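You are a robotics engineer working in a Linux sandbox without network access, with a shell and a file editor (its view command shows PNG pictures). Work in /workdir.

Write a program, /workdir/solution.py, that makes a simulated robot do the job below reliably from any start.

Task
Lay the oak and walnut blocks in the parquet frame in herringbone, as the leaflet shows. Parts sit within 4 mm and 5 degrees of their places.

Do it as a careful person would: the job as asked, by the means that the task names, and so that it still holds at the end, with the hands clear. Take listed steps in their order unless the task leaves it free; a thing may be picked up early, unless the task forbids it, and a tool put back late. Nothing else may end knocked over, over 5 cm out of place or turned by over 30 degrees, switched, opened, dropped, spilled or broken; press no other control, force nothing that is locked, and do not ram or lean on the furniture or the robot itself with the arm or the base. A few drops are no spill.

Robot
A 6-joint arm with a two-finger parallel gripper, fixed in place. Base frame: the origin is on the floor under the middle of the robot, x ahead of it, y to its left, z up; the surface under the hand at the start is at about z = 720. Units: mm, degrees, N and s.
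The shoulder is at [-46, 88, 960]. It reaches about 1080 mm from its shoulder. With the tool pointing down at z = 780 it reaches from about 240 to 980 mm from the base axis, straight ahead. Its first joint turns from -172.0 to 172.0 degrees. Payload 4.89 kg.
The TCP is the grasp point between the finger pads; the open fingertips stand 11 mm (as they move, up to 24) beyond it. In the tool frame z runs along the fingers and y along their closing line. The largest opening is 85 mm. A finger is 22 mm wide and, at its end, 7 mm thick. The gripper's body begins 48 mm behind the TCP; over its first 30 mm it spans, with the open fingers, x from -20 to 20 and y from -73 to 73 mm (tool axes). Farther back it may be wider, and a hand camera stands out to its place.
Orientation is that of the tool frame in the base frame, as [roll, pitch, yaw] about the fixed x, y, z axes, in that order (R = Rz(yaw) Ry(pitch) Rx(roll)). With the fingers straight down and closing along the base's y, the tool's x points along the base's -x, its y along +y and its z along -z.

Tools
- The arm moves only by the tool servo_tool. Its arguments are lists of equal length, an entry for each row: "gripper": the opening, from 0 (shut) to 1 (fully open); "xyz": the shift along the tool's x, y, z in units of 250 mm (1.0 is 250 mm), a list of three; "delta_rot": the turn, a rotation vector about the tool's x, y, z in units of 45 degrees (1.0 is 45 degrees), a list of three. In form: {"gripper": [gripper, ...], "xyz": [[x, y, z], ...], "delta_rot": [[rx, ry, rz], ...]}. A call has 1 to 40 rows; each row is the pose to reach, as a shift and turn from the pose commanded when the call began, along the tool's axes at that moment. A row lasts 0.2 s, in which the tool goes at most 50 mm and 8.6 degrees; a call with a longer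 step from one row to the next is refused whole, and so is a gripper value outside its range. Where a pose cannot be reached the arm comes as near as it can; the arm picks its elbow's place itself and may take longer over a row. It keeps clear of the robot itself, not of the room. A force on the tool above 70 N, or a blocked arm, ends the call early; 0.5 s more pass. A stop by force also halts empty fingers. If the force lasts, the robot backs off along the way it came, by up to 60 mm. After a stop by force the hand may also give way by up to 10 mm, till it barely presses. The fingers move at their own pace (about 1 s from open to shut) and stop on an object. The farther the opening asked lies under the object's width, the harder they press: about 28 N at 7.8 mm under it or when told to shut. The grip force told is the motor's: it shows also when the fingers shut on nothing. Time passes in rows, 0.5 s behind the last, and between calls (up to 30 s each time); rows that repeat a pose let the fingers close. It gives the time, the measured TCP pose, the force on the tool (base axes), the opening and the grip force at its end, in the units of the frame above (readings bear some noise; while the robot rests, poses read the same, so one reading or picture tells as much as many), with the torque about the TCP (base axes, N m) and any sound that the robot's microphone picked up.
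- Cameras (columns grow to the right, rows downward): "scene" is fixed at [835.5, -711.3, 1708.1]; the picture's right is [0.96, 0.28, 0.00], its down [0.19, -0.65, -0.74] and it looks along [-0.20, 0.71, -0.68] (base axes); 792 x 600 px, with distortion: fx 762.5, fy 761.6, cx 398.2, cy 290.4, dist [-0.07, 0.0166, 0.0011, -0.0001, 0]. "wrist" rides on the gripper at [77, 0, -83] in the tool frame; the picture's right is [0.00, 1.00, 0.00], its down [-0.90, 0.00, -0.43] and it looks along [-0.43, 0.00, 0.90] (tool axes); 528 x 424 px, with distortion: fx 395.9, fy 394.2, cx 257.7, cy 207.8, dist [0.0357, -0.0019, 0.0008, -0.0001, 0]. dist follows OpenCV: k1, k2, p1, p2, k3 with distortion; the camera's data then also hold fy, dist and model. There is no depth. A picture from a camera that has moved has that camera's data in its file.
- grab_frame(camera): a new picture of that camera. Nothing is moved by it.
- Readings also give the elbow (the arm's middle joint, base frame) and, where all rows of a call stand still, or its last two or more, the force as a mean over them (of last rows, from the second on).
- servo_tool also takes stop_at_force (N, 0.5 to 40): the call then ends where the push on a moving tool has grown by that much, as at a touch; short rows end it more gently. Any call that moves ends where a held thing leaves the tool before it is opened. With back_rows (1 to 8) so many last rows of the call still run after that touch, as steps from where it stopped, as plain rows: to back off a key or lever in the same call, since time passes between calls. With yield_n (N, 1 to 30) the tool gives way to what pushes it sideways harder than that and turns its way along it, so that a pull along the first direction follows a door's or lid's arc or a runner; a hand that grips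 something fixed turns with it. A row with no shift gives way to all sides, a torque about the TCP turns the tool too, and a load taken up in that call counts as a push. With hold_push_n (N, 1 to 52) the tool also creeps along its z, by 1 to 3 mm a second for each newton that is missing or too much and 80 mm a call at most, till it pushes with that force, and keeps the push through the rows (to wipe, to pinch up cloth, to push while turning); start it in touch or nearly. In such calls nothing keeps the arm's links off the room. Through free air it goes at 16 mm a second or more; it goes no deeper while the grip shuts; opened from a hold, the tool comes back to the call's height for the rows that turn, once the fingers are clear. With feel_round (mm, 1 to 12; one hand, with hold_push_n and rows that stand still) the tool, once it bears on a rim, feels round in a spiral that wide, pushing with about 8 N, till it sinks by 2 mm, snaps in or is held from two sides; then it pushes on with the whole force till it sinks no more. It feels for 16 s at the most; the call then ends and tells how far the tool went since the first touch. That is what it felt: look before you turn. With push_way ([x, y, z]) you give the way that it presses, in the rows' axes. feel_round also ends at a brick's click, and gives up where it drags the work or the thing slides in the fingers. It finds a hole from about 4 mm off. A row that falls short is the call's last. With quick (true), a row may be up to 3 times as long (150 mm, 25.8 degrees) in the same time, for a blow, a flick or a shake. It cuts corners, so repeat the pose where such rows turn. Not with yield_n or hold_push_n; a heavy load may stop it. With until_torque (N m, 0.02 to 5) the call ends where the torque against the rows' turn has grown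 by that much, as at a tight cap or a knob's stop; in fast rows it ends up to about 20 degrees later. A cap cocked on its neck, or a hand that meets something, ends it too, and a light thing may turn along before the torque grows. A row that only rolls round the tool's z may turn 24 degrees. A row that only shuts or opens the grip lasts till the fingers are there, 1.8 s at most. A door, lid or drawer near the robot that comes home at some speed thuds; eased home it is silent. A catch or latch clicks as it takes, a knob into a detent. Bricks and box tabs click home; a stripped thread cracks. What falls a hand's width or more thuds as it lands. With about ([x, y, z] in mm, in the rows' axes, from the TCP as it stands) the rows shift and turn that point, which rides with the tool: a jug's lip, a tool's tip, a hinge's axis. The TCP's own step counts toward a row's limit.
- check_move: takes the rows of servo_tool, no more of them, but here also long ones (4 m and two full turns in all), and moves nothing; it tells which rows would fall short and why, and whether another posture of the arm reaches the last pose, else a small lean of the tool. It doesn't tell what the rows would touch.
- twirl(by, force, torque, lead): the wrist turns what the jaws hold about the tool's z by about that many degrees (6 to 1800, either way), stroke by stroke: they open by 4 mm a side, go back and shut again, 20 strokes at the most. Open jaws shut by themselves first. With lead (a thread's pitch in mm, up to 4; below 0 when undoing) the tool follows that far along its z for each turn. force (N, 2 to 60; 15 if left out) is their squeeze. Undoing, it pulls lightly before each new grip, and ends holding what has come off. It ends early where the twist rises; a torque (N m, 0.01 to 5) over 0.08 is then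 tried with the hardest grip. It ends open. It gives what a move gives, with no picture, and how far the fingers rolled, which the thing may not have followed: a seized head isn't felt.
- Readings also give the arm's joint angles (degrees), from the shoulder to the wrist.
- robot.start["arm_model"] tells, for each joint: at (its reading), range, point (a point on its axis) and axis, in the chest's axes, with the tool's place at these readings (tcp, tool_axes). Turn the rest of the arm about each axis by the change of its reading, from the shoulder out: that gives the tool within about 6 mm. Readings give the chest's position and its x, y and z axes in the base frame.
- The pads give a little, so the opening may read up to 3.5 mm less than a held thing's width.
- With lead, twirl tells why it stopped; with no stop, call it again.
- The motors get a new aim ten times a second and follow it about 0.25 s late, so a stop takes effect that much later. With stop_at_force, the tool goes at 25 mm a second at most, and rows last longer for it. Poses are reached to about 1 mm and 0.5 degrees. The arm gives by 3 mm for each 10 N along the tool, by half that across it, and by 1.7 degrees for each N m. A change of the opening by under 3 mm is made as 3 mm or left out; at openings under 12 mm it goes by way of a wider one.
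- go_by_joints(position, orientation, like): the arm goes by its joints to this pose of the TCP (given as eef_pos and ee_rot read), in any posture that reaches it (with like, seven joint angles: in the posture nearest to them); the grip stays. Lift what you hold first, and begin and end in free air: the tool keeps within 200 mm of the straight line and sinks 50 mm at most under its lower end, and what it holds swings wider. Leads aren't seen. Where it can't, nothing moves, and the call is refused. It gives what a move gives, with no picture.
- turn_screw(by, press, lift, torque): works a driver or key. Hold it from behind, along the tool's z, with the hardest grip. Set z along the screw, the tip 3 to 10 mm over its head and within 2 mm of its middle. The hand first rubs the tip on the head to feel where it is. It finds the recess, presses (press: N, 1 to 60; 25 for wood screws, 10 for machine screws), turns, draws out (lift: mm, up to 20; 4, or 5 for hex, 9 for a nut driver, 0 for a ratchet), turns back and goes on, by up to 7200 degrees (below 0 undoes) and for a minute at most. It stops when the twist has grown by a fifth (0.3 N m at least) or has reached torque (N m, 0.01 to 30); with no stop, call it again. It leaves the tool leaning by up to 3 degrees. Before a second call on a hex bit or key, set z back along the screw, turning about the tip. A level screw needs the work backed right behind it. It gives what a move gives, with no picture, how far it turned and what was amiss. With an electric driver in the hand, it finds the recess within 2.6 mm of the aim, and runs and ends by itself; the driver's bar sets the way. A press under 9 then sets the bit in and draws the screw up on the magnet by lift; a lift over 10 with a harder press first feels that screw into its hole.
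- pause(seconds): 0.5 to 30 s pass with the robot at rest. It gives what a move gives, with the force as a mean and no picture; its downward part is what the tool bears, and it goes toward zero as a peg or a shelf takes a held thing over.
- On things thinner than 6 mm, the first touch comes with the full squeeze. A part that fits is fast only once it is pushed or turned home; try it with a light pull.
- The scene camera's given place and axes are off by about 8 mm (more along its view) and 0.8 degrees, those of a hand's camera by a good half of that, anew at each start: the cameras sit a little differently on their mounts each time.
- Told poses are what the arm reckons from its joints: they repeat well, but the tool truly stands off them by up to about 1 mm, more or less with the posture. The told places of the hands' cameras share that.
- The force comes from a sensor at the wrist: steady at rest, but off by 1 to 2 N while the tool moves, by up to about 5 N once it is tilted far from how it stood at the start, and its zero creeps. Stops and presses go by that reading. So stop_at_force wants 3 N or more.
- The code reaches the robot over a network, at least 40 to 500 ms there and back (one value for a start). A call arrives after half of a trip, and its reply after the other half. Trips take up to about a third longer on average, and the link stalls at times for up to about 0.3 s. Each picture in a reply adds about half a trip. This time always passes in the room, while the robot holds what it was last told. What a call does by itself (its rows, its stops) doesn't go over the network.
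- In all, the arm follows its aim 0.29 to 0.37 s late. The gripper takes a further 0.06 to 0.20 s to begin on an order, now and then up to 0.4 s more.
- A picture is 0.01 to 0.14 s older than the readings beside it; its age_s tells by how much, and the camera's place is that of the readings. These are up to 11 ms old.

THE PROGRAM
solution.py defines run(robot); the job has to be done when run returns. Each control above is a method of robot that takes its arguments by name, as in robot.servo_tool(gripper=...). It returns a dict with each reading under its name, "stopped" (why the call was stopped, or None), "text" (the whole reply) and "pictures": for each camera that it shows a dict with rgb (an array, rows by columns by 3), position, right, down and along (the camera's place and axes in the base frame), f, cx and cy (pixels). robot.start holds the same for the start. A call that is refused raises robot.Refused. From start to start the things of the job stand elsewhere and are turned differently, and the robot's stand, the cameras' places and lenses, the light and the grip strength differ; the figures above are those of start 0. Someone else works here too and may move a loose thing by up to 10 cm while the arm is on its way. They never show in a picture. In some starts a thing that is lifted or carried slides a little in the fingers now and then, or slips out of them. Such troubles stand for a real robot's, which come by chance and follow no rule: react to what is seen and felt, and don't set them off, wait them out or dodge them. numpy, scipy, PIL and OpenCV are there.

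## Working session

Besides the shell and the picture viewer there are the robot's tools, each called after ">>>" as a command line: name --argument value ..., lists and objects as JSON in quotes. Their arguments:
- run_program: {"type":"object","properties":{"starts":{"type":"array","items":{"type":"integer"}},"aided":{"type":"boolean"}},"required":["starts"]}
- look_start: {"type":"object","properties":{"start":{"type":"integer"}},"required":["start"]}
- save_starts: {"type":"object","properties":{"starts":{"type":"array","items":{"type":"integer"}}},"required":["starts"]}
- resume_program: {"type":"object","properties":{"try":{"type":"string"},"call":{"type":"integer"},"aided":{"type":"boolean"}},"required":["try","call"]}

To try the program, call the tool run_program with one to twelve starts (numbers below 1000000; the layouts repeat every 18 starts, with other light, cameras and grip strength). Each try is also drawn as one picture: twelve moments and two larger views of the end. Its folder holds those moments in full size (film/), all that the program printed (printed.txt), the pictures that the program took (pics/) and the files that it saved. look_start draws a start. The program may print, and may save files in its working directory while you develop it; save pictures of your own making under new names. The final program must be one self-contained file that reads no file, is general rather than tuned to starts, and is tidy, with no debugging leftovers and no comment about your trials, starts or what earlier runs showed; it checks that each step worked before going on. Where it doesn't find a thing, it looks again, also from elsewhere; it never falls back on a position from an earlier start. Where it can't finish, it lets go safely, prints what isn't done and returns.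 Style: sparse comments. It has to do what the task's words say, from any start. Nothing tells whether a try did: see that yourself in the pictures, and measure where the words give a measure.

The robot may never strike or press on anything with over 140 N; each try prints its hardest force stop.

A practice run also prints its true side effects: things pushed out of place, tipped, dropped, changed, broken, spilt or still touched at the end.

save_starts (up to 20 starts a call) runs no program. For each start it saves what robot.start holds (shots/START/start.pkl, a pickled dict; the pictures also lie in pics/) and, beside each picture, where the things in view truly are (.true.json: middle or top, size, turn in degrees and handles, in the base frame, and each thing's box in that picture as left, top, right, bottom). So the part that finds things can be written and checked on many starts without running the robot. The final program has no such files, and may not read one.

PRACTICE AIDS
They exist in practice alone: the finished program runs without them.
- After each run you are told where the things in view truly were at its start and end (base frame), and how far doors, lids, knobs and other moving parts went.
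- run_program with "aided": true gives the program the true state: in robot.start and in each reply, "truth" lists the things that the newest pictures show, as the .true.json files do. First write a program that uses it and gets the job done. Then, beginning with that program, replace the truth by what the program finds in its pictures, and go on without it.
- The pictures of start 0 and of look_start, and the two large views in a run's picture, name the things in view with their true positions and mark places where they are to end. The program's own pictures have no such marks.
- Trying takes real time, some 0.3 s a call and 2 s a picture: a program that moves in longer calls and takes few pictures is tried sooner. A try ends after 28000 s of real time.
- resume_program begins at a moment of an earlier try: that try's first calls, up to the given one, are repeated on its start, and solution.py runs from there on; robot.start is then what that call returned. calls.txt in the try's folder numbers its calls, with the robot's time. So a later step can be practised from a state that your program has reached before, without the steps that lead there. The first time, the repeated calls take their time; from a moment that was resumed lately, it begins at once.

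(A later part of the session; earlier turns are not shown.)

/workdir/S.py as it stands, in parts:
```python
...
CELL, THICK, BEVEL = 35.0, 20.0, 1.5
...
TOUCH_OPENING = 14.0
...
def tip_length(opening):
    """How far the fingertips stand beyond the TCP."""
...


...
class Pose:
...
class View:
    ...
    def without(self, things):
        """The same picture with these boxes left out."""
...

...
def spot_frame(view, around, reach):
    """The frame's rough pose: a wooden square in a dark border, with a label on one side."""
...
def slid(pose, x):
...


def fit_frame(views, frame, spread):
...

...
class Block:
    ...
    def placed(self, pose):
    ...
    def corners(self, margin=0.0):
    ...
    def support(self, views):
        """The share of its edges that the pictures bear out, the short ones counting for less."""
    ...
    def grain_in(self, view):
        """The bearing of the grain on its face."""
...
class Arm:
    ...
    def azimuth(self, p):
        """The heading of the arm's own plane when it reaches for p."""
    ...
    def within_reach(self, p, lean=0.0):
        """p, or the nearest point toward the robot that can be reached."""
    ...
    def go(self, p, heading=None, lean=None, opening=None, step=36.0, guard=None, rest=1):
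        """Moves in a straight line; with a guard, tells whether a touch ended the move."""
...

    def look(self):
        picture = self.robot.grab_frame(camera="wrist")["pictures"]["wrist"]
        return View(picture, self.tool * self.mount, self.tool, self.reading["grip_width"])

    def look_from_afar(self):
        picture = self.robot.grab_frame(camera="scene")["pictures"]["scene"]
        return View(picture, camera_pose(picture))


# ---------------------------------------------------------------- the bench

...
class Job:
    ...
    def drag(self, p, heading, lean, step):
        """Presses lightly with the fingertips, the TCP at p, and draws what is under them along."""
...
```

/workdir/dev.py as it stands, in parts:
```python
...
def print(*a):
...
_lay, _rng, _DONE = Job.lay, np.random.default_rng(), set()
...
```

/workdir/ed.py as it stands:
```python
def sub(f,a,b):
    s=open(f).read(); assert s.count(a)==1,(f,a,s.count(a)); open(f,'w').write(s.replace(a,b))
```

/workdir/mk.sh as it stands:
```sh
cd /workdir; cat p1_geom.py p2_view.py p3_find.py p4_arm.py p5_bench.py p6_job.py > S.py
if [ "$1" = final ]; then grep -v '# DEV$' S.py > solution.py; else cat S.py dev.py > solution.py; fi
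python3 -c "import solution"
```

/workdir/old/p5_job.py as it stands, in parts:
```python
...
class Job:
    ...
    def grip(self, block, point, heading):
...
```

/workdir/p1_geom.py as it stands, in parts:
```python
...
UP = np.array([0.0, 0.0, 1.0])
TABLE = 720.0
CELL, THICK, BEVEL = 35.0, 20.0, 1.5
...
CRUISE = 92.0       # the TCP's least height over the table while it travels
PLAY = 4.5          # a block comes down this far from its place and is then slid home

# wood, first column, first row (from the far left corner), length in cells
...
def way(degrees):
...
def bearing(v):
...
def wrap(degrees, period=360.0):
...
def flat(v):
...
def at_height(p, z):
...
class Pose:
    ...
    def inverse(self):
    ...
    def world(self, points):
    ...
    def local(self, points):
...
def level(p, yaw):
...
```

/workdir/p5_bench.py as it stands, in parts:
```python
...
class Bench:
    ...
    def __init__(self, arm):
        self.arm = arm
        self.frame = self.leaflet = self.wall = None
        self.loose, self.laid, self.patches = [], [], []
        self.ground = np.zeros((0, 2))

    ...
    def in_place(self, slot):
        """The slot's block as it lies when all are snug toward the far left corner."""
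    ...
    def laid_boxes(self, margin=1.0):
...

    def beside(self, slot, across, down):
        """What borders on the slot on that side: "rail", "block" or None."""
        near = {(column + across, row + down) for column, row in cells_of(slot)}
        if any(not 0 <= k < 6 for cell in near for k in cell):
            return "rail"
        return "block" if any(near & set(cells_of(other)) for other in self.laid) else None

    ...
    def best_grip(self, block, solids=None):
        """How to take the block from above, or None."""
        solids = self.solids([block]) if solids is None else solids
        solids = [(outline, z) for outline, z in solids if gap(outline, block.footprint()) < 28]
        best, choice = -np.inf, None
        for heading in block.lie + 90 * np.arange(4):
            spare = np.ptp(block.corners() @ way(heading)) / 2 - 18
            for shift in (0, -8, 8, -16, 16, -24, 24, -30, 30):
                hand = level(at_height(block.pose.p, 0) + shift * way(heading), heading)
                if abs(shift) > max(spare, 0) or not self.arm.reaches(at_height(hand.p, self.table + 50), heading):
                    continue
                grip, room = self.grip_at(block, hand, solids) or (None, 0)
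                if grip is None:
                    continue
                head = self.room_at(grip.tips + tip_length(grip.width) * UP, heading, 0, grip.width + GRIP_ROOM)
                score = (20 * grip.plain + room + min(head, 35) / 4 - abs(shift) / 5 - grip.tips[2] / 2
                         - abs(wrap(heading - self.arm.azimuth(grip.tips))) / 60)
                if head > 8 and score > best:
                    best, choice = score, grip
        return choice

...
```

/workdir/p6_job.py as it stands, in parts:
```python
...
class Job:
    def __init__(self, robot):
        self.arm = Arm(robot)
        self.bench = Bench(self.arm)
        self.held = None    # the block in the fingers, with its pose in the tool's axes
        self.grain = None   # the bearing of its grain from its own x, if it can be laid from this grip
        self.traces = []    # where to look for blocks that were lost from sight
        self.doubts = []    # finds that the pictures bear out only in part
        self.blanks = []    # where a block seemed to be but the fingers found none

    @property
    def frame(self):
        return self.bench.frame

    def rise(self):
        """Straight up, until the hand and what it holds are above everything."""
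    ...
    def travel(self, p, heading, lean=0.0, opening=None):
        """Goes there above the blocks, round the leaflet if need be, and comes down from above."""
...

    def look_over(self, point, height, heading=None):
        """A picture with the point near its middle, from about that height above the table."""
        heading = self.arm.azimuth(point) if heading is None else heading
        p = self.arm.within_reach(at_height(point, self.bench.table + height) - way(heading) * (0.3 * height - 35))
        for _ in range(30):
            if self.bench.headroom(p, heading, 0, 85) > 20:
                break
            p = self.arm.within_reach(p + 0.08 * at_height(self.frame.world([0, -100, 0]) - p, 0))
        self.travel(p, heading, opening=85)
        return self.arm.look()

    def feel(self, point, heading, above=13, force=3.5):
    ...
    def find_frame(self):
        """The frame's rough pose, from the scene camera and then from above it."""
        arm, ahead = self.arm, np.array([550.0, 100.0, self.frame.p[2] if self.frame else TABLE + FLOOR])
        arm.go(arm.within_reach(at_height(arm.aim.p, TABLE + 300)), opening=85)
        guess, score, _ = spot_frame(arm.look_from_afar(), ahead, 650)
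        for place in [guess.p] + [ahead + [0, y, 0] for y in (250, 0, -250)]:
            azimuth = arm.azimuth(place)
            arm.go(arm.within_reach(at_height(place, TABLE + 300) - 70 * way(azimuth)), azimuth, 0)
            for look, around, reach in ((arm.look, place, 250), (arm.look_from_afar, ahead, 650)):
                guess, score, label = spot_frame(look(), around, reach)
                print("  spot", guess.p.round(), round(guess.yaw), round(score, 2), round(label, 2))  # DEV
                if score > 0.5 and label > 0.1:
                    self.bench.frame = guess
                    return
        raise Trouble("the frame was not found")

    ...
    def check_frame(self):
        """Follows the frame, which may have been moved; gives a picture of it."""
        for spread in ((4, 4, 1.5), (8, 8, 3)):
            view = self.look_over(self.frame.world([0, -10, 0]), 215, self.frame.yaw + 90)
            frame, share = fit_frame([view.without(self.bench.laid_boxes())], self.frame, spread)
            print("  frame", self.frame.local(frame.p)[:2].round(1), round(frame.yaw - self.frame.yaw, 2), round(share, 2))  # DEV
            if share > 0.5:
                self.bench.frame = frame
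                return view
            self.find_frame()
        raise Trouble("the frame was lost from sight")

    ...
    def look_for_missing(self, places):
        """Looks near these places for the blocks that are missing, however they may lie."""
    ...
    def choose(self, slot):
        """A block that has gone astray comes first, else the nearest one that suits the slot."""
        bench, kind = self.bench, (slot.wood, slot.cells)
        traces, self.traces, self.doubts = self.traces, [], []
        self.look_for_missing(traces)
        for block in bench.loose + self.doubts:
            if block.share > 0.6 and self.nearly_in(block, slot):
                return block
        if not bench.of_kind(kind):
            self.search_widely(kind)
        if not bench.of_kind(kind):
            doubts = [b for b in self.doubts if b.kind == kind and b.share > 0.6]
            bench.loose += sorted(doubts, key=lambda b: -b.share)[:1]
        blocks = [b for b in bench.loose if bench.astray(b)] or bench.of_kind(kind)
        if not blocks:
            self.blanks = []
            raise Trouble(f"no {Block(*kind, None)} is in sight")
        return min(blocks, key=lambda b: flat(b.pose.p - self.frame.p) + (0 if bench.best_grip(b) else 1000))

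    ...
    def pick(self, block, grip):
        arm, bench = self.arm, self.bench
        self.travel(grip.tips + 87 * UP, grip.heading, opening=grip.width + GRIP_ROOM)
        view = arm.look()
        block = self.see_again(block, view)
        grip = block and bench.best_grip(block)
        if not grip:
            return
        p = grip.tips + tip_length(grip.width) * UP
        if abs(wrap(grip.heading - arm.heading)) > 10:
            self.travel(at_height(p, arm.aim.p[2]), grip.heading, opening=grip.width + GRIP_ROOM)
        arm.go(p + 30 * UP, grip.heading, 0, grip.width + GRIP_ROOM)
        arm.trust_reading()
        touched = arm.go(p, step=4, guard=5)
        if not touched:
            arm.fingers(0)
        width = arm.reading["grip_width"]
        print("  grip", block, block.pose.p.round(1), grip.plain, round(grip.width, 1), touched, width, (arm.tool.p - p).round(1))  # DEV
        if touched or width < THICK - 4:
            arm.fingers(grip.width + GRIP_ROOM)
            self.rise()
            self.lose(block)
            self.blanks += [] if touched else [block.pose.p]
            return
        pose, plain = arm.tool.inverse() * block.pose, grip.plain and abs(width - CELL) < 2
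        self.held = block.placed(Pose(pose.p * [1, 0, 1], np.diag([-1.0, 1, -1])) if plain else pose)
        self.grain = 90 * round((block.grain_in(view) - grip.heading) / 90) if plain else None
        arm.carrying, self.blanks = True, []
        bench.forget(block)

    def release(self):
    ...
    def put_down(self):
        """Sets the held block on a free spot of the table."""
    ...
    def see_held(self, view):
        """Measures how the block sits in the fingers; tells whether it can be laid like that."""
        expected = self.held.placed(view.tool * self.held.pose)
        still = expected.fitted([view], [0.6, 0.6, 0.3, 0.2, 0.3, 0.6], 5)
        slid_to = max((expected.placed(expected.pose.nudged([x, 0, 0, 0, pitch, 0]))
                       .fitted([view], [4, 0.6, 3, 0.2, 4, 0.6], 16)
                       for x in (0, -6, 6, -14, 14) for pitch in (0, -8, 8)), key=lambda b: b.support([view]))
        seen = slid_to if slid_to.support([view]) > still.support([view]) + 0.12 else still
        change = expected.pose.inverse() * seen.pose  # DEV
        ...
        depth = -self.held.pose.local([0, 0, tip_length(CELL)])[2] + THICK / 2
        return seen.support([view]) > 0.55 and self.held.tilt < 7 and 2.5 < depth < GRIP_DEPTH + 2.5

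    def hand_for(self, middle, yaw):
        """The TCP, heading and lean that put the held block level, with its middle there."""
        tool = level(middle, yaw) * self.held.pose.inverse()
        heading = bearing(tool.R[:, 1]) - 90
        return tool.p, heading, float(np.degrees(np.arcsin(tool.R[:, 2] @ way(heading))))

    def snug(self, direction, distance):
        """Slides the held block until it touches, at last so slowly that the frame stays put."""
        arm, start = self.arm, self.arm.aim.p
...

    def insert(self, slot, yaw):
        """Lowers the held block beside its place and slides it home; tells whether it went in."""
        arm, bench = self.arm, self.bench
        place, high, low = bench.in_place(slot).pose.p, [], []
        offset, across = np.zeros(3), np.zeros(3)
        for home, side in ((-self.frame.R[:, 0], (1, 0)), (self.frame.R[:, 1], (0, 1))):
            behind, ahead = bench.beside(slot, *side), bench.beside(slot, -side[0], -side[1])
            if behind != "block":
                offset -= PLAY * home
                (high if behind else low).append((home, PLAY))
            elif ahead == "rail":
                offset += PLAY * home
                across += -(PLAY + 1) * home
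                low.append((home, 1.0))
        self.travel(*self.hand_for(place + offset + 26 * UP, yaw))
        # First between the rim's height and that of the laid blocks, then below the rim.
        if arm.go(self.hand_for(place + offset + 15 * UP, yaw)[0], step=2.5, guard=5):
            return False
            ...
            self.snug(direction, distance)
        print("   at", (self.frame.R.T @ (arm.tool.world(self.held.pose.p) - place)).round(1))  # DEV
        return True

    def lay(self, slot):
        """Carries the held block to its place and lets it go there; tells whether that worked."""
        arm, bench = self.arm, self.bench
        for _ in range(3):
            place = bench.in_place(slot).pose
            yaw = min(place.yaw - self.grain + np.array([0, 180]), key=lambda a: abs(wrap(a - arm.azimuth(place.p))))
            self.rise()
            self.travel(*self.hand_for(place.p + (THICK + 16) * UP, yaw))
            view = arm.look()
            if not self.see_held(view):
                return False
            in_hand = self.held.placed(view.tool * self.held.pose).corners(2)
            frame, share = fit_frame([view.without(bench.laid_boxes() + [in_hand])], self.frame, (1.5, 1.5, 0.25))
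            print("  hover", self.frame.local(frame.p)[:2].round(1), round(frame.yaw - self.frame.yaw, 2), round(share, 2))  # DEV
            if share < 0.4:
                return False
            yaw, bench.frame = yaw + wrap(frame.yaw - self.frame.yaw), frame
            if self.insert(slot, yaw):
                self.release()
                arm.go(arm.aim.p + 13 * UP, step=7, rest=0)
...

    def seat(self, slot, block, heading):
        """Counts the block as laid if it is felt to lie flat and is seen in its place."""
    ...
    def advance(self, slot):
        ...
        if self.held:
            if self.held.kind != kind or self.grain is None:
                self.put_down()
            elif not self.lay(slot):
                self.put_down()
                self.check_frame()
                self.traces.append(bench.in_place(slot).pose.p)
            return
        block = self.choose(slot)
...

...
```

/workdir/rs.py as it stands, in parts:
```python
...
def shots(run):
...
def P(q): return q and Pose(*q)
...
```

```bash
cd /workdir && cat > lg.sh <<'E'
# compact log: lg.sh run [from-pattern] [lines]
awk '/^\(/{printf "\n%s", $0; next}{gsub(/ +/," "); sub(/ \[pic /,"#"); sub(/^#[0-9]+\]/,substr($0,1,length($0)-1)); printf " |%s", $0}' runs/$1/log.txt | sed 's/ block//g; s/walnut/W/g; s/True/T/g; s/False/F/g' | grep -A${3:-999} -m1 -- "${2:-.}" | cut -c1-${4:-420}
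E
bash lg.sh 012_start15 "'oak', 5, 0" 9; echo; bash lg.sh 012_start13 "'W', 1, 1" 12; echo;  bash lg.sh 012_start14 "'W', 1, 1" 32
```

```text
('oak', 5, 0, 1) 472.2 |#49 | again square oak [-0.3 -0.4 0. ] 0.98 oak | grip square oak [447.6 735.1 730.1] T 35.0 F 34.7 [ 0.3 -0. 0.3] |! shifted 8 25 -1
('oak', 5, 0, 1) 481.3 |#50 | held [-0.1 0. 0.2] [-0. -0.3 -0. ] 0.97 0.97 | hover [ 0. -2.7] 0.07 0.14 | put down [737. 317. 740.] 0 |#51 | frame [ 4.3 -3.2] 1.34 0.56
('oak', 5, 0, 1) 501.6 |#52 |#53 |#54 |#55 | again square oak [ 0.9 -0.3 0. ] 0.98 oak | grip square oak [737.9 316.5 730.1] T 35.0 F 34.7 [ 0.7 -0.1 0. ]
('oak', 5, 0, 1) 522.4 |#56 | held [-0.9 0.1 -0.2] [ 0. -0.2 -0.2] 0.97 0.97 | hover [-0. 0.8] 0.02 0.19 | put down [742. 315. 740.] 0 |#57 | frame [-0.4 0. ] 0.05 0.56
('oak', 5, 0, 1) 541.3 |#58 |#59 |#60 |#61 | again square oak [ 0.6 -0.2 0. ] 0.98 oak | grip square oak [741.9 315.2 730.1] T 35.0 F 34.7 [-0.2 0.5 -0.1]
('oak', 5, 0, 1) 563.1 |#62 | held [0.1 0. 0.3] [ 0. -0.2 -0.3] 0.97 0.97 | hover [-0. 0.8] 0.03 0.2 | put down [742. 316. 740.] 0 |#63 | frame [0.5 0. ] -0.09 0.57
('oak', 5, 0, 1) 582.1 |#64 |#65 |#66 |#67 | again square oak [0.4 0.1 0. ] 0.98 oak | grip square oak [742.1 315.2 730.1] T 35.0 F 34.7 [-0.2 0.2 -0.1]
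('oak', 5, 0, 1) 603.6 |#68 | held [-0.4 0. 0.1] [ 0. -0.3 -0.1] 0.97 0.97 | hover [-0. 0.6] 0.01 0.2 | put down [742. 315. 740.] 0 |#69 | frame [-0.4 0.1] 0.04 0.56
('oak', 5, 0, 1) 622.4 |#70 |#71 |#72 |#73 | again square oak [0.3 0.2 0. ] 0.98 oak | grip square oak [742.2 315. 730.1] T 35.0 F 34.7 [0.1 0.4 0.4]
('oak', 5, 0, 1) 643.0 |#74 | held [0.1 0. 0.2] [ 0. -0.3 -0.1] 0.97 0.97 | hover [-0. 0.8] 0.04 0.18 | put down [742. 315. 740.] 0 |#75 | frame [-0.6 -0.1] -0.11 0.56

('W', 1, 1, 3) 230.2 |#32 | again long W [ 0.7 -0.6 -0. ] 0.98 W | grip long W [428.5 176.9 729.4] T 35.0 F 34.8 [ 0.1 -0.1 0.2]
('W', 1, 1, 3) 240.2 |#33 | held [-0.2 0.3 0.3] [-0. -0.4 -0.2] 0.98 0.98 | hover [-0.3 -0.3] 0.06 0.93 | snug T 0.15 0.3 [ 0.2 0.9 -0.2] | snug T 0.15 0.7 [-0.1 0. -0.4] | at [-0.2 0.4 7.8] | top 0.3 |#34 | frame [0. 0.7] -0.05 0.94 | laid [-0. -0.3] 0.99 0.99
('W', 2, 0, 3) 275.3 |#35 | again long W [ 0.7 -1.2 0. ] 0.98 W | grip long W [652.2 141.3 729.4] T 35.0 F 34.8 [-0.3 -0.1 0.2] |! shifted 100 164 1
('W', 2, 0, 3) 284.3 |#36 | held [0.1 0.2 0. ] [-0. -0.3 0. ] 0.98 0.98 | hover [1.1 0. ] 0.03 0.04 | put down [611. 238. 739.] 0 |! dropped long W [607. 245. 812.]
('W', 2, 0, 3) 294.0 |#37 |#38 |#39 | stray long W [585.5 290.6 749.4] 1 -127 0.97 1.17 | truth [([586.0, 291.0, 750.0], -127.0, 0)] |#40 | again long W [ 0.1 -0.1 -0. ] 0.98 W | grip long W [585.4 290.6 749.4] T 35.0 F 34.8 [-0. 0.4 0.2]
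('W', 2, 0, 3) 320.5 |! dropped long W [530. 402. 812.]
('W', 2, 0, 3) 323.7 |#41 |#42 |#43 | stray long W [553.8 354.7 749.1] 1 50 1.0 1.21 | truth [([554.0, 355.0, 750.0], -130.0, 0), ([504.0, 368.0, 750.0], -135.0, 0)] |#44 | again long W [0.2 0. 0. ] 0.98 W | grip long W [553.8 354.9 749.4] T 35.0 T 43.9 [ 0.7 -0.4 5.5]
('W', 2, 0, 3) 348.8 |#45 |#46 |#47 | stray long W [503.5 367.7 749.4] 0 45 0.99 1.22 | truth [([554.0, 355.0, 750.0], -130.0, 0), ([503.0, 368.0, 750.0], -135.0, 0)] |#48 | again long W [-0.5 -0.1 0. ] 0.98 W | grip long W [503.3 367.3 749.4] T 35.0 F 34.8 [-0.3 -0.1 0.7]
('W', 2, 0, 3) 374.0 |! dropped long W [503. 368. 812.]
('W', 2, 0, 3) 375.4 |#49 |#50 |#51 | stray long W [553.9 355.4 748.7] 1 50 1.0 1.19 | truth [([553.0, 356.0, 750.0], -130.0, 0), ([504.0, 367.0, 750.0], -134.0, 0)] |#52 | again long W [-0.3 0.4 0. ] 0.98 W | grip long W [553.5 355.4 749.4] T 35.0 T 44.5 [-0.3 -0.2 5.4]
('W', 2, 0, 3) 401.5 |#53 |#54 |#55 | stray long W [504. 367. 749.9] 2 45 0.99 1.2 | truth [([553.0, 356.0, 750.0], -130.0, 0), ([504.0, 367.0, 750.0], -134.0, 0)] |#56 | again long W [-0.4 0.1 0. ] 0.98 W | grip long W [503.6 366.7 749.4] T 35.0 T 44.9 [ 0. -0.2 5.2]
('W', 2, 0, 3) 428.1 |#57 |#58 |#59 | stray long W [553.9 355.2 749.3] 1 50 1.0 1.16 | truth [([554.0, 356.0, 750.0], -130.0, 0), ([504.0, 367.0, 750.0], -134.0, 0)] |#60 | again long W [-0. 0.2 0. ] 0.98 W | grip long W [553.7 355.3 749.4] T 35.0 T 44.9 [ 1.1 -0.3 5. ]
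('W', 2, 0, 3) 453.8 |#61 |#62 |#63 | stray long W [553.8 355.3 749.5] 1 50 0.99 1.22 | truth [([554.0, 356.0, 750.0], -130.0, 0), ([503.0, 368.0, 750.0], -135.0, 0)] |#64 | again long W [-0.2 0.3 -0. ] 0.98 W | grip long W [553.4 355.3 749.4] T 35.0 T 44.5 [ 0.9 -0.6 5.4]

('W', 1, 1, 3) 173.4 |#24 | again long W [ 0.8 -0.4 -0. ] 0.98 W | grip long W [641.3 151.2 729.8] T 35.0 F 34.9 [-0.1 0.4 0. ]
('W', 1, 1, 3) 183.0 |! dropped long W [624. 226. 812.]
('W', 1, 1, 3) 185.8 |#25 |#26 |#27 | stray long W [636.4 175. 730.3] 1 -47 0.94 1.24 | truth [([636.0, 176.0, 730.0], -47.0, 0)] |#28 | again long W [-0.2 0.3 0. ] 0.98 W | grip long W [636.5 175.4 729.8] T 35.0 F 34.9 [0.4 0.4 0. ]
('W', 1, 1, 3) 208.6 |#29 | held SLID [-0.1 0.3 -3.7] [-0. -0.1 -0.1] 0.78 0.98 | hover [-0.4 -0.6] 0.06 0.88 | snug T 0.15 0.4 [ 1.6 -0.9 0.4] | snug T 0.15 0.9 [ 0.6 -1.8 -0.7] | at [-0.3 0.8 4. ] | top 0.2 |#30 | frame [0.5 0.5] -0.01 0.9 | laid [-0.1 -1.4] 0.98 0.99
('W', 2, 0, 3) 242.8 |#31 | again long W [-0.4 -0.6 0. ] 0.98 W | grip long W [761.2 207.5 729.8] T 35.0 F 34.9 [0.8 0.1 0.7] |! shifted 100 174 -19
('W', 2, 0, 3) 251.3 |#32 | held [-0.1 0.2 0.1] [-0. -0.2 0.2] 0.98 0.98 | hover [0.8 0.2] -0.0 0.1 | put down [644. 250. 740.] 0 |#33 | frame [2.6 0.9] 0.81 0.07 |#34 | spot [ 133. -614. 740.] 45 0.45 0.01 | spot [588. 376. 740.] -45 1.28 0.38 |#35 | frame [-0.7 5.6] -0.22 0.58
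('W', 2, 0, 3) 284.0 |#36 |#37 |#38 | stray long W [652.3 213.9 736.9] 88 43 0.99 1.13 | truth [([652.0, 215.0, 737.0], 43.0, 90)] | drag T [ 0.7 -0.2 -0.4] [ 18. -19. -5.] 0 [ 0.1 -0.5 0.8] | pressed [ 0.9 0.2 -0.4] [-0.8 -2.4 4.4] | drawn [ 17.6 -18.8 -7.2] [-0.4 -0.7 -0.2] None
('W', 2, 0, 3) 309.4 |#39 |#40 |#41 |#42 | again long W [-0.3 -0.3 -0. ] 0.98 W | grip long W [661.2 204.4 729.8] T 35.0 F 34.9 [ 0.2 -0.1 -0.1]
('W', 2, 0, 3) 330.8 |#43 | held [-0.7 0.3 -0.8] [-0. -0.4 -0. ] 0.98 0.98 | hover [ 0.2 -1.8] 0.27 0.73 | snug T 0.15 0.5 [ 0.8 -0.6 -0.8] | snug T 0.15 -0.5 [ 1.3 -1.7 -0.2] | at [-0.4 -0.8 6.9] | top -0.1 |#44 | frame [0.3 1.5] -0.27 0.61 | laid [-1.6 -0.9] 0.98 0.98
('W', 0, 2, 3) 362.1 |#45 | again long W [-0.3 0.8 -0. ] 0.98 W | grip long W [823.4 100.5 729.8] T 35.0 F 34.9 [-0. -0. 0.2]
('W', 0, 2, 3) 371.0 |#46 | held [ 0.2 0.1 -0.1] [-0. -0.1 -0.1] 0.98 0.98 | hover [-0.2 0. ] -0.04 0.94 | snug T 0.15 0.6 [ 1.4 -0.3 -0.2] | snug T 0.8 -2.4 [ 0.8 -0.2 -0.6] | at [-0.2 -2.5 7. ] | top 0.0 |#47 | frame [0.2 0.2] 0.1 0.62 | laid [-1.9 -0.2] 0.74 0.89
('W', 3, 0, 2) 401.2 |#48 | again short W [-0.3 -0.8 0. ] 0.98 W | grip short W [720.4 62.7 729.8] T 35.0 F 34.9 [-0.1 -0.2 0.1]
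('W', 3, 0, 2) 410.4 |#49 | held [-0.1 0.2 0.2] [ 0. -0.1 0.2] 0.94 0.98 | hover [-0.9 -1.1] -0.05 0.56 | snug T 0.15 0.5 [ 1.2 -0.6 -0.1] | snug F 0.15 4.1 [ 0.6 -1. -1.4] | at [-0.5 3.8 7.8] | top -0.1 |#50 | frame [0.7 1.1] 0.01 0.66 | laid [2.6 0.4] 0.98 0.98
('W', 4, 0, 1) 446.5 |#51 | again square W [ 0. -0.2 -0. ] 0.98 W | grip square W [809.4 289.4 729.8] T 35.0 F 34.9 [ 0.4 -0.1 0.3]
('W', 4, 0, 1) 454.7 |#52 | held [ 0. -0. 0.3] [-0. -0.1 -0. ] 0.95 0.97 | hover [-0.8 -1.4] -0.07 0.89 | snug T 0.15 0.7 [ 1.1 -0.8 -0.1] | snug F 0.15 4.4 [ 1.3 -0.7 -0.7] | at [-0.6 4.3 8.1] | top 0.0 |#53 | frame [0.7 1.6] 0.12 0.58 | laid [ 2.7 -4. ] 0.83 0.99
('oak', 5, 0, 1) 490.1 |#54 | again square oak [ 0.4 -0.6 0. ] 0.98 oak | grip square oak [542.8 731.4 729.8] T 35.0 F 34.9 [0.1 0. 0.4] |! shifted 8 348 -1
('oak', 5, 0, 1) 499.0 |#55 | held [-0.2 0.1 0.2] [ 0. -0.3 -0. ] 0.97 0.97 | hover [-0. 0.2] 0.08 0.24 | put down [741. 221. 740.] 0 |#56 | frame [3.5 1.7] 1.2 0.34 |#57 | spot [601. 391. 740.] -45 0.91 0.33 |#58 | frame [ 1.5 -3.2] -0.08 0.85
('oak', 5, 0, 1) 524.7 |#59 |#60 |#61 |#62 | again square oak [-0.3 0.1 0. ] 0.98 oak | grip square oak [741.7 221.9 729.8] T 35.0 F 34.9 [ 0.2 0.4 -0.1]
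('oak', 5, 0, 1) 546.0 |#63 | held [-0.3 0.1 0.3] [-0. -0.3 0.1] 0.97 0.97 | hover [ 0.5 -0. ] 0.06 0.66 | snug T 0.15 2.1 [ 0.8 -0.4 -0.3] | snug T 0.15 -0.7 [ 1.1 -0.8 -0.5] | at [-2. -0.2 9.1] | top -0.1 |#64 | frame [-0.2 -0. ] -0.03 0.84 | laid [-1. -0.9] 0.85 0.84
('oak', 4, 1, 2) 579.6 |#65 | again short oak [0. 0.3 0. ] 0.98 oak | grip short oak [394.9 788.1 729.8] T 35.0 F 0.0 [-0.2 -0.1 0. ]
('oak', 4, 1, 2) 593.6 |#66 |#67 |#68 |#69 | again short oak [ 0.2 -0.1 0. ] 0.98 oak | drag T [ 0.2 -0.1 0.1] [-28. -28. 0.] 12 [-0.5 -1.2 0.5] | pressed [ 0.2 -0.1 0. ] [-0.5 -1.1 2.8] | drawn [-26.4 -27.2 -0.2] [1.7 0.6 5.1] None
('oak', 4, 1, 2) 620.3 |#70 |#71 |#72 |#73 | again short oak [ 0.1 -0. 0. ] 0.98 oak | grip short oak [437.7 828.7 729.8] T 35.0 F 34.9 [ 0.1 -0.2 0.6]
('oak', 4, 1, 2) 643.4 |#74 | held [0.1 0.3 0.1] [-0. -0.3 0.1] 0.98 0.98 | hover [-0.8 0.3] 0.04 0.85 | snug T 0.15 0.7 [ 1.4 -0.4 -0.5] | snug T 0.15 -0.5 [ 0.6 -0.6 -0.7] | at [-0.6 -0.7 7.2] | top -0.3 |#75 | frame [ 0.8 -0.3] -0.06 0.84 | laid [-0.7 -1.1] 0.99 0.99
('oak', 3, 2, 3) 680.9 |#76 | again long oak [ 0.4 -0.3 -0. ] 0.98 oak | grip long oak [456.2 554.2 729.8] T 35.0 F 34.9 [ 0. -0.4 0.1]
('oak', 3, 2, 3) 689.8 |#77 | held [0.1 0.3 0. ] [-0. -0.2 0. ] 0.98 0.98 | hover [0.1 0.8] -0.0 0.66 |#78 | held [-0. -0. 0.2] [0. 0.4 0. ] 0.98 0.98 | hover [-0.6 -0.4] -0.04 0.95 | snug T 0.15 0.7 [ 1.3 -0.1 0.1] | snug T 0.15 0.4 [ 0.8 -1.5 -1.1] | at [-0.5 0. 8.1] | top 0.0 |#79 | frame [ 0.3 -0.1] 0.0 0.84 | laid [-0.6 -0.1] 0.98 0.98
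('oak', 2, 3, 3) 731.2 |#80 | again long oak [0.7 0.3 0. ] 0.98 oak | grip long oak [382.6 467.7 729.8] T 35.0 F 34.9 [-0. -0. 0.1]
('oak', 2, 3, 3) 740.2 |#81 | held [0.3 0.3 0.1] [-0. 0. 0.2] 0.98 0.98 | hover [0.3 0. ] -0.06 0.7 |#82 | held [0. 0. 0.1] [-0. 0. 0.] 0.98 0.98 | hover [0.1 0.1] -0.12 0.8 |#83 | held [0. 0. 0.1] [0. 0.1 0. ] 0.98 0.98 | hover [-0.2 -0.1] -0.0 0.76 | put down [748. 239. 740.] 0 |#84 | frame [-0.1 -0.4] 0.11 0.86
('oak', 2, 3, 3) 780.8 |#85 |#86 |#87 |#88 | again long oak [-0.3 -0.2 0. ] 0.98 oak | grip long oak [748.5 239.3 729.8] T 35.0 F 34.9 [0.1 0.2 0.5]
('oak', 2, 3, 3) 801.0 |#89 | held [0.1 0.3 0.2] [-0. -0. -0.] 0.98 0.98 | hover [0.2 0.5] -0.11 0.82 |#90 | held [-0. 0. 0.1] [-0. -0. 0.] 0.98 0.98 | hover [ 0.1 -0.1] -0.0 0.84 |#91 | held [ 0. -0. 0.] [-0. 0. 0.] 0.98 0.98 | hover [-0.1 0.2] -0.0 0.86 | put down [748. 239. 740.] 0 |#92 | frame [-0.1 -0.7] 0.12 0.84
('oak', 2, 3, 3) 838.8 |#93 |#94 |#95 |#96 | again long oak [0.4 0.4 0. ] 0.98 oak | grip long oak [748.4 238.3 729.8] T 35.0 F 34.9 [-0.1 0.3 0.5]
('oak', 2, 3, 3) 859.3 |#97 | held [-0.3 0.3 0. ] [-0. -0.1 -0.1] 0.98 0.98 | hover [0.1 0.7] -0.06 0.73 |#98 | held [0.1 0. 0.1] [0. 0.2 0.1] 0.98 0.98 | hover [-0.1 0.1] -0.05 0.76 |#99 | held [-0. 0. 0.2] [0. 0.4 0. ] 0.95 0.98 | hover [0. 0.] -0.01 0.8 | put down [748. 239. 740.] 0 |#100 | frame [-0. -0.6] 0.18 0.86
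('oak', 2, 3, 3) 897.4 |#101 |#102 |#103 |#104 | again long oak [-0.9 0.2 0. ] 0.98 oak | grip long oak [748. 238.7 729.8] T 35.0 F 34.9 [0.3 0.4 0.2]
('oak', 2, 3, 3) 918.6 |! dropped long oak [748. 239. 812.]
```

```bash
cd /workdir && bash lg.sh 012_start16 | grep -A1 shifted | cut -c1-400; python3 - <<'E'
from ed import sub
sub('p1_geom.py','''PLAY = 4.5          # a block comes down this far from its place and is then slid home
''','''PLAYS = (4.5, 10.0, 18.0)   # a block comes down this far from its place and is then slid home
''')
sub('p6_job.py','''    def look_over(self, point, height, heading=None):''','''    def look(self):
        view = self.arm.look()
        return view.without([self.held.placed(view.tool * self.held.pose).corners(3)]) if self.held else view

    @property
    def clear_opening(self):
        """The opening that hides least of a picture, unless a block is held."""
        return 0 if self.held else 85

    def look_over(self, point, height, heading=None):''')
sub('p6_job.py','''        self.travel(p, heading, opening=85)
        return self.arm.look()
''','''        self.travel(p, heading, opening=self.clear_opening)
        return self.look()
''')
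sub('p6_job.py','''        arm.go(arm.within_reach(at_height(arm.aim.p, TABLE + 300)), opening=85)
''','''        arm.go(arm.within_reach(at_height(arm.aim.p, TABLE + 320)), opening=self.clear_opening)
''')
sub('p6_job.py','''at_height(place, TABLE + 300) - 70''','''at_height(place, TABLE + 320) - 70''')
sub('p6_job.py','''((arm.look, place, 250), (arm''','''((self.look, place, 250), (arm''')
sub('p6_job.py','''        for spread in ((4, 4, 1.5), (8, 8, 3)):
            view = self.look_over(self.frame.world([0, -10, 0]), 215, self.frame.yaw + 90)
            frame, share = fit_frame([view.without(self.bench.laid_boxes())], self.frame, spread)
            print("  frame", self.frame.local(frame.p)[:2].round(1), round(frame.yaw - self.frame.yaw, 2), round(share, 2))  # DEV
            if share > 0.5:
                self.bench.frame = frame
                return view
            self.find_frame()
        raise''','''        for _ in range(4):
            view, old = self.look_over(self.frame.world([0, -10, 0]), 215, self.frame.yaw + 90), self.frame
            frame, share = self.bench.frame_in(view, old, (4, 4, 1.5))
            if share < 0.72:
                shifts = (0, -7, 7, -14, 14)
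                frame, share = max((self.bench.frame_in(view, slid(old, [x, y, 0]), (5, 5, 3.5))
                                    for x in shifts for y in shifts), key=lambda fit: fit[1])
            print("  frame", self.frame.local(frame.p)[:2].round(1), round(frame.yaw - self.frame.yaw, 2), round(share, 2))  # DEV
            still = flat(frame.p - old.p) < 3 and abs(wrap(frame.yaw - old.yaw)) < 1
            if share < (0.55 if still else 0.65):
                self.find_frame()
                continue
            self.bench.frame = frame
            if still:
                return view
        raise''')
sub('p5_bench.py','''    def beside(self''','''    def frame_in(self, view, guess, spread):
        """The frame's pose near a guess, and the share of its edges that the picture shows there."""
        boxes = [guess.world(self.frame.local(box)) for box in self.laid_boxes()]
        return fit_frame([view.without(boxes)], guess, spread)

    def beside(self''')
sub('p6_job.py','''    def insert(self, slot, yaw):''','''    def insert(self, slot, yaw, play):''')
sub('p6_job.py','''                offset -= PLAY * home
                (high if behind else low).append((home, PLAY))
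            elif ahead == "rail":
                offset += PLAY * home
                across += -(PLAY + 1) * home
''','''                offset -= play * home
                (high if behind else low).append((home, play))
            elif ahead == "rail":
                offset += play * home
                across -= (play + 1) * home
''')
sub('p6_job.py','''        for _ in range(3):
            place = bench.in_place(slot).pose
            yaw = min(place.yaw - self.grain + np.array([0, 180]), key=lambda a: abs(wrap(a - arm.azimuth(place.p))))
            self.rise()
            self.travel(*self.hand_for(place.p + (THICK + 16) * UP, yaw))
            view = arm.look()
            if not self.see_held(view):
                return False
            in_hand = self.held.placed(view.tool * self.held.pose).corners(2)
            frame, share = fit_frame([view.without(bench.laid_boxes() + [in_hand])], self.frame, (1.5, 1.5, 0.25))
            print("  hover", self.frame.local(frame.p)[:2].round(1), round(frame.yaw - self.frame.yaw, 2), round(share, 2))  # DEV
            if share < 0.4:
                return False
            yaw, bench.frame = yaw + wrap(frame.yaw - self.frame.yaw), frame
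            if self.insert(slot, yaw):
''','''        for play in PLAYS:
            self.hover(slot)
            view = arm.look()
            if not self.see_held(view):
                return False
            in_hand = self.held.placed(view.tool * self.held.pose).corners(2)
            frame, share = bench.frame_in(view.without([in_hand]), self.frame, (1.5, 1.5, 0.25))
            print("  hover", self.frame.local(frame.p)[:2].round(1), round(frame.yaw - self.frame.yaw, 2), round(share, 2))  # DEV
            if share > 0.62 and play == PLAYS[0]:
                bench.frame = frame
            else:
                self.check_frame()
                self.hover(slot)
                if not self.see_held(arm.look()):
                    return False
            if self.insert(slot, play):
''')
sub('p6_job.py','''    def insert(self, slot, yaw, play):''','''    def insert(self, slot, play):''')
sub('p6_job.py','''        self.travel(*self.hand_for(place + offset + 26 * UP, yaw))
''','''        self.travel(*self.hand_for(slot, offset + 26 * UP))
''')
sub('p6_job.py','''self.hand_for(place + offset + 15 * UP, yaw)[0]''','''self.hand_for(slot, offset + 15 * UP)[0]''')
sub('p6_job.py','''        place, high, low = bench.in_place(slot).pose.p, [], []
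        offset, across = np.zeros(3), np.zeros(3)
''','''        offset, across, high, low = np.zeros(3), np.zeros(3), [], []
''')
sub('p6_job.py','''(arm.tool.world(self.held.pose.p) - place)''','''(arm.tool.world(self.held.pose.p) - bench.in_place(slot).pose.p)''')
sub('p6_job.py','''    def hand_for(self, middle, yaw):
        """The TCP, heading and lean that put the held block level, with its middle there."""
        tool = level(middle, yaw) * self.held.pose.inverse()
        heading = bearing(tool.R[:, 1]) - 90
        return tool.p, heading, float(np.degrees(np.arcsin(tool.R[:, 2] @ way(heading))))
''','''    def hand_for(self, slot, offset):
        """The TCP, heading and lean that hold the block level at that offset from its place."""
        place = self.bench.in_place(slot).pose
        yaw = min(place.yaw - self.grain + np.array([0, 180]),
                  key=lambda a: abs(wrap(a - self.frame.yaw - 80)))
        tool = level(place.p + offset, yaw) * self.held.pose.inverse()
        heading = bearing(tool.R[:, 1]) - 90
        return tool.p, heading, float(np.degrees(np.arcsin(tool.R[:, 2] @ way(heading))))

    def hover(self, slot):
        self.rise()
        self.travel(*self.hand_for(slot, (THICK + 16) * UP))
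''')
E
python3 - <<'E'
import sys; sys.path.insert(0,'/workdir')
import os; os.chdir('/workdir')
from rs import *
for r in ['011_start1','011_start8','011_start2','011_start12','011_start15','011_start11','012_start13','012_start14']:
    S_=shots(r); fr=P(S_[10]['frame'])
    hs=[(s['held'][0],s['held'][1],round(wrap(bearing(s['tool'][1][:,1])-90-fr.yaw))) for s in S_ if s['held']]
    print(r,round(fr.yaw),hs[:16])
E
```

```text
('oak', 0, 0, 2) 39.8 |#10 | again short oak [0.1 0.5 0. ] 0.98 oak | grip short oak [317.9 453.8 729.7] T 35.0 F 34.9 [ 0.1 -0.3 0.4] |! shifted 8 45 0
('oak', 0, 0, 2) 49.8 |#11 | held [-0.1 0.1 0.2] [-0. -0.2 0. ] 0.98 0.98 | hover [-0.7 0. ] 0.0 0.15 | put down [359. 762. 740.] 0 |#12 | frame [-5.7 -5.8] -0.16 0.9
--
('W', 2, 0, 3) 208.9 |#25 | again long W [ 0.1 0.1 -0. ] 0.98 W | grip long W [733.9 271.7 729.7] T 35.0 F 34.9 [0.1 0.6 0.2] |! shifted 100 128 -8
('W', 2, 0, 3) 218.5 |#26 | held [0.1 0.2 0.2] [-0. -0.1 0.3] 0.97 0.97 | hover [ 0.3 -0.7] -0.03 0.16 | put down [698. 314. 740.] 0 |#27 | frame [1.4 0.9] 1.01 0.15 |#28 | spot [562. 427. 740.] -45 0.91 0.46 |#29 | frame [ 4. -1.3] 0.1 0.92
--
('oak', 5, 0, 1) 465.6 |#49 | again square oak [ 0.4 -0.5 0. ] 0.98 oak | grip square oak [326.2 689.5 729.7] T 35.0 F 34.9 [0.1 0.4 0.3] |! shifted 20 18 1
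('oak', 5, 0, 1) 474.8 |#50 | held [-0.4 0.1 0.3] [-0. -0.2 0.1] 0.97 0.97 | hover [0. 0.2] 0.0 0.0 | put down [690. 225. 740.] 0 |#51 | frame [ 0.1 -5.8] -0.63 0.38 |#52 | spot [565. 433. 740.] -45 0.8 0.34 |#53 | frame [ 5.7 -3.8] 0.19 0.68
--
('oak', 1, 4, 3) 715.8 |#73 | again long oak [ 0.2 -0.1 0. ] 0.98 oak | grip long oak [476. 670.6 729.7] T 35.0 F 34.9 [-0. -0.3 -0.4] |! shifted 50 339 -3
('oak', 1, 4, 3) 724.7 |#74 | held [0.3 0.2 0.1] [ 0. -0.1 0.1] 0.98 0.98 | hover [-0. 1.5] 0.06 0.12 | put down [443. 533. 740.] 0 |#75 | frame [-2.1 -5.6] 0.93 0.25 |#76 | spot [568. 433. 740.] -45 0.74 0.28 |#77 | frame [3.8 1.2] 0.03 0.49 |#78 | spot [568. 433. 740.] -45 0.74 0.29 |! trouble the frame was lost from sight
--
('W', 5, 3, 3) 1085.5 |#116 | again long W [ 0.1 -0. 0. ] 0.98 W | grip long W [857.8 309.4 729.7] T 35.0 F 34.9 [0.4 0.3 0. ] |! shifted 100 285 -3
('W', 5, 3, 3) 1094.4 |#117 | held [ 0.2 0.1 -0.2] [ 0. -0.3 0.1] 0.98 0.98 | hover [-0. 1.] -0.0 0.19 | put down [374. 493. 740.] 0 |#118 | frame [-0.5 4.1] 1.28 0.04 |#119 | spot [568. 430. 740.] -45 0.84 0.3 |#120 | frame [ 1.7 -2.9] -0.03 0.87
011_start1 -45 [('oak', 2, 0), ('oak', 1, 0), ('walnut', 3, 90), ('walnut', 3, 90), ('walnut', 3, 90), ('walnut', 2, 90), ('walnut', 1, 0), ('walnut', 1, 0), ('walnut', 1, 0), ('walnut', 1, 0), ('walnut', 1, 0), ('walnut', 1, 0), ('walnut', 1, -1), ('walnut', 1, 0), ('walnut', 1, 0), ('walnut', 1, 0)]
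011_start8 -45 [('oak', 2, 0), ('oak', 1, 0), ('walnut', 3, 90), ('walnut', 3, 90), ('walnut', 3, 91), ('walnut', 2, 90), ('walnut', 1, 0), ('oak', 1, 90), ('oak', 2, 1), ('oak', 3, 0), ('oak', 3, 1), ('oak', 3, 0), ('oak', 3, 0), ('walnut', 1, 90), ('walnut', 2, 90), ('walnut', 3, 90)]
011_start2 -45 [('oak', 2, 0), ('oak', 1, 90), ('walnut', 3, 90), ('walnut', 3, 90), ('walnut', 3, 90), ('walnut', 2, 90), ('walnut', 1, 0), ('oak', 1, 1), ('oak', 2, 0), ('oak', 3, 0), ('oak', 3, 0), ('oak', 3, 0), ('oak', 3, 0), ('oak', 3, 0), ('walnut', 1, 90), ('walnut', 2, 90)]
011_start12 -45 [('oak', 2, 0), ('oak', 1, 90), ('walnut', 3, 90), ('walnut', 3, 90), ('walnut', 3, 90), ('walnut', 2, 90), ('walnut', 1, 90), ('oak', 1, 90), ('oak', 2, 0), ('oak', 3, 0), ('oak', 3, 0), ('oak', 3, 0), ('oak', 3, 0), ('walnut', 1, 90), ('walnut', 2, 90), ('walnut', 3, 90)]
011_start15 -45 [('oak', 2, 0), ('oak', 1, 0), ('walnut', 3, 90), ('walnut', 3, 90), ('walnut', 3, 90), ('walnut', 2, 90), ('walnut', 1, 0), ('walnut', 1, 0), ('walnut', 1, 0), ('walnut', 1, 0), ('walnut', 1, 0), ('walnut', 1, 0), ('walnut', 1, -1), ('walnut', 1, 0), ('walnut', 1, 0), ('walnut', 1, 0)]
011_start11 -45 [('oak', 2, 0), ('oak', 1, 0), ('walnut', 3, 90), ('walnut', 3, 90), ('walnut', 3, 90), ('walnut', 2, 90), ('walnut', 1, 90), ('oak', 1, 0), ('oak', 2, 0), ('oak', 3, 0), ('oak', 3, 0), ('oak', 3, 0), ('oak', 3, 0), ('walnut', 1, 90), ('walnut', 2, 89), ('walnut', 3, 90)]
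012_start13 -45 [('oak', 2, 0), ('oak', 2, 0), ('oak', 1, 0), ('walnut', 3, 90), ('walnut', 3, 92), ('walnut', 3, 92), ('walnut', 3, 91), ('walnut', 3, 90), ('walnut', 3, 90), ('walnut', 3, 90), ('walnut', 3, 90), ('walnut', 3, 90), ('walnut', 3, 90), ('walnut', 3, 91), ('walnut', 3, 90), ('walnut', 3, 90)]
012_start14 -45 [('oak', 2, -9), ('oak', 2, 0), ('oak', 1, 90), ('walnut', 3, 90), ('walnut', 3, 71), ('walnut', 3, 90), ('walnut', 3, 90), ('walnut', 2, 90), ('walnut', 1, 90), ('oak', 1, 89), ('oak', 1, 90), ('oak', 2, 0), ('oak', 3, 0), ('oak', 3, 0), ('oak', 3, 0), ('oak', 3, -1)]
```

```bash
cd /workdir && python3 - <<'E'
from ed import sub
s=open('p6_job.py').read()
a=s.index('    def hover(self, slot):'); b=s.index('    def snug(')
s=s[:a]+'''    def hover(self, slot):
        """Holds the block over its place; tells whether the frame shows there as expected."""
        self.rise()
        self.travel(*self.hand_for(slot, (THICK + 16) * UP))
        view = self.arm.look()
        self.see_held(view)
        frame, share = self.bench.frame_in(self.without_held(view), self.frame, (1.5, 1.5, 0.25))
        print("  hover", self.frame.local(frame.p)[:2].round(1), round(frame.yaw - self.frame.yaw, 2), round(share, 2))  # DEV
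        if share > 0.62:
            self.bench.frame = frame
        return share > 0.62

'''+s[b:]
a=s.index('    def lay(self, slot):'); b=s.index('    def seat(')
s=s[:a]+'''    def lay(self, slot):
        """Carries the held block to its place and lets it go there; tells whether that worked."""
        for play in PLAYS:
            if (play > PLAYS[0] or not self.hover(slot)) and self.plain:
                self.check_frame()
                self.hover(slot)
            if self.plain and self.insert(slot, play):
                self.release()
                self.arm.go(self.arm.aim.p + 13 * UP, step=7, rest=0)
                self.seat(slot, self.bench.in_place(slot), self.arm.heading)
                return True
        return False

'''+s[b:]
open('p6_job.py','w').write(s)
sub('p6_job.py','''        yaw = min(place.yaw - self.grain + np.array([0, 180]),
                  key=lambda a: abs(wrap(a - self.frame.yaw - 80)))
''','''        azimuth = self.arm.azimuth(self.frame.p)
        yaw = azimuth + wrap(place.yaw - self.grain - azimuth, 180)
''')
sub('p6_job.py','''    def look(self):
        view = self.arm.look()
        return view.without([self.held.placed(view.tool * self.held.pose).corners(3)]) if self.held else view
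''','''    def without_held(self, view):
        return view.without([self.held.placed(view.tool * self.held.pose).corners(2)]) if self.held else view

    def look(self):
        return self.without_held(self.arm.look())
''')
sub('p6_job.py','''        """Measures how the block sits in the fingers; tells whether it can be laid like that."""''','''        """Measures how the block sits in the fingers, and whether it can be laid like that."""''')
sub('p6_job.py','''        return seen.support([view]) > 0.55 and''','''        self.plain = seen.support([view]) > 0.55 and''')
sub('p6_job.py','''        self.grain = None   # the bearing of its grain from its own x, if it can be laid from this grip
''','''        self.grain = 0      # the bearing of its grain from its own x
        self.plain = False  # whether it can be laid straight from this grip
''')
sub('p6_job.py','''        pose, plain = arm.tool.inverse() * block.pose, grip.plain and abs(width - CELL) < 2
        self.held = block.placed(Pose(pose.p * [1, 0, 1], np.diag([-1.0, 1, -1])) if plain else pose)
        self.grain = 90 * round((block.grain_in(view) - grip.heading) / 90) if plain else None
        arm.carrying, self.blanks = True, []
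''','''        pose, self.plain = arm.tool.inverse() * block.pose, grip.plain and abs(width - CELL) < 2
        self.held = block.placed(Pose(pose.p * [1, 0, 1], np.diag([-1.0, 1, -1])) if self.plain else pose)
        self.grain = 90 * round((block.grain_in(view) - grip.heading) / 90)
        arm.carrying, self.blanks, bench.bumps = True, [], []
''')
sub('p6_job.py','''            self.blanks += [] if touched else [block.pose.p]
''','''            if touched:
                bench.bumps.append(grip)
            else:
                self.blanks.append(block.pose.p)
''')
sub('p6_job.py','''            if self.held.kind != kind or self.grain is None:
                self.put_down()
            elif not self.lay(slot):
                self.put_down()
                self.check_frame()
                self.traces.append(bench.in_place(slot).pose.p)
''','''            if self.held.kind != kind or not self.plain:
                self.put_down()
            elif not self.lay(slot):
                self.traces.append(bench.in_place(slot).pose.p)
                self.put_down()
''')
sub('p6_job.py','''        traces, self.traces, self.doubts = self.traces, [], []
        self.look_for_missing(traces)
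''','''        self.doubts = []
        if self.traces:
            self.check_frame()
            self.look_for_missing(self.traces)
            self.traces = []
''')
sub('p5_bench.py','''        self.loose, self.laid, self.patches = [], [], []
''','''        self.loose, self.laid = [], []
        self.patches = []   # where wood showed but no whole block
        self.bumps = []     # grips on the way to which the fingers met something
''')
sub('p5_bench.py','''                if grip is None:
                    continue
''','''                if grip is None or any(flat(grip.tips - b.tips) < 6 and abs(wrap(heading - b.heading, 180)) < 10
                                       for b in self.bumps):
                    continue
''')
sub('dev.py','''        yaw = min(place.yaw - self.grain + np.array([0, 180]), key=lambda a: abs(wrap(a - arm.azimuth(place.p))))
''','')
sub('dev.py','''self.hand_for(place.p + (THICK + 16) * UP, yaw)''','''self.hand_for(slot, (THICK + 16) * UP)''')
E
bash mk.sh; cat > t10.py <<'E'
from rs import *
import time
# spot_frame with many blocks laid; multi-start fit
for run in ['runs/011_start1','runs/011_start8','runs/011_start2','runs/011_start12','runs/011_start11','runs/012_start16']:
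    S_=shots(run); out=[]
    for i,s in enumerate(S_):
        fr=P(s['frame'])
        if fr and not s['held'] and abs(s['tool'][0][2]-935)<4 and len(s['laid']) in (5,9,13,16):
            v=view(s); g,sc,lab=spot_frame(v,fr.p,250)
            out.append((len(s['laid']),fr.local(g.p)[:2].round().tolist(),round(wrap(g.yaw-fr.yaw)),round(sc,2),round(lab,2)))
    print(run,out)
E
python3 t10.py
```

```text
runs/011_start1 [(5, [-6.0, 7.0], -3, 0.87, 0.35), (9, [-4.0, 9.0], 0, 0.87, 0.34), (13, [-4.0, 9.0], 0, 0.83, 0.34), (16, [-4.0, 9.0], 0, 0.78, 0.32)]
runs/011_start8 [(5, [-6.0, 7.0], -3, 0.86, 0.33), (9, [-2.0, 7.0], 0, 0.79, 0.35), (13, [-4.0, 9.0], 0, 0.75, 0.33), (16, [0.0, 9.0], 0, 0.73, 0.31)]
runs/011_start2 [(5, [-4.0, 5.0], 0, 0.88, 0.38), (9, [-2.0, 11.0], -3, 0.79, 0.26), (13, [-2.0, 11.0], -3, 0.78, 0.27), (16, [2.0, 11.0], 0, 0.72, 0.24)]
runs/011_start12 [(5, [-4.0, 5.0], 0, 0.9, 0.42), (9, [-2.0, 7.0], 0, 0.81, 0.33), (13, [-4.0, 9.0], 0, 0.79, 0.33), (16, [-0.0, 9.0], 0, 0.72, 0.31)]
runs/011_start11 [(5, [-6.0, 7.0], -3, 0.85, 0.3), (9, [-4.0, 9.0], -3, 0.79, 0.27), (13, [-4.0, 9.0], -3, 0.75, 0.31), (16, [-4.0, 9.0], 0, 0.69, 0.29)]
runs/012_start16 [(5, [-8.0, 5.0], -3, 0.84, 0.32), (9, [-4.0, 9.0], 0, 0.77, 0.31), (13, [-4.0, 9.0], 0, 0.76, 0.32), (16, [-4.0, 5.0], 0, 0.72, 0.31)]
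```

```bash
cd /workdir && cat >> dev.py <<'E'
NUDGE = 0.3
_seat = Job.seat
def _seat2(self, slot, block, heading):
    _seat(self, slot, block, heading)
    b = self.bench
    free = [d for d, side in ((self.frame.R[:, 0], (1, 0)), (-self.frame.R[:, 1], (0, 1))) if b.beside(slot, *side) is None]
    if slot in b.laid and free and _rng.random() < NUDGE:
        step = sum(d * _rng.uniform(3, 13) for d in free)
        print("! nudged", (self.frame.R.T @ step).round())
        self.drag(b.in_place(slot).top + tip_length(TOUCH_OPENING) * UP, heading, 0, step)
Job.seat = _seat2
E
bash mk.sh
```

```text
(no output)
```

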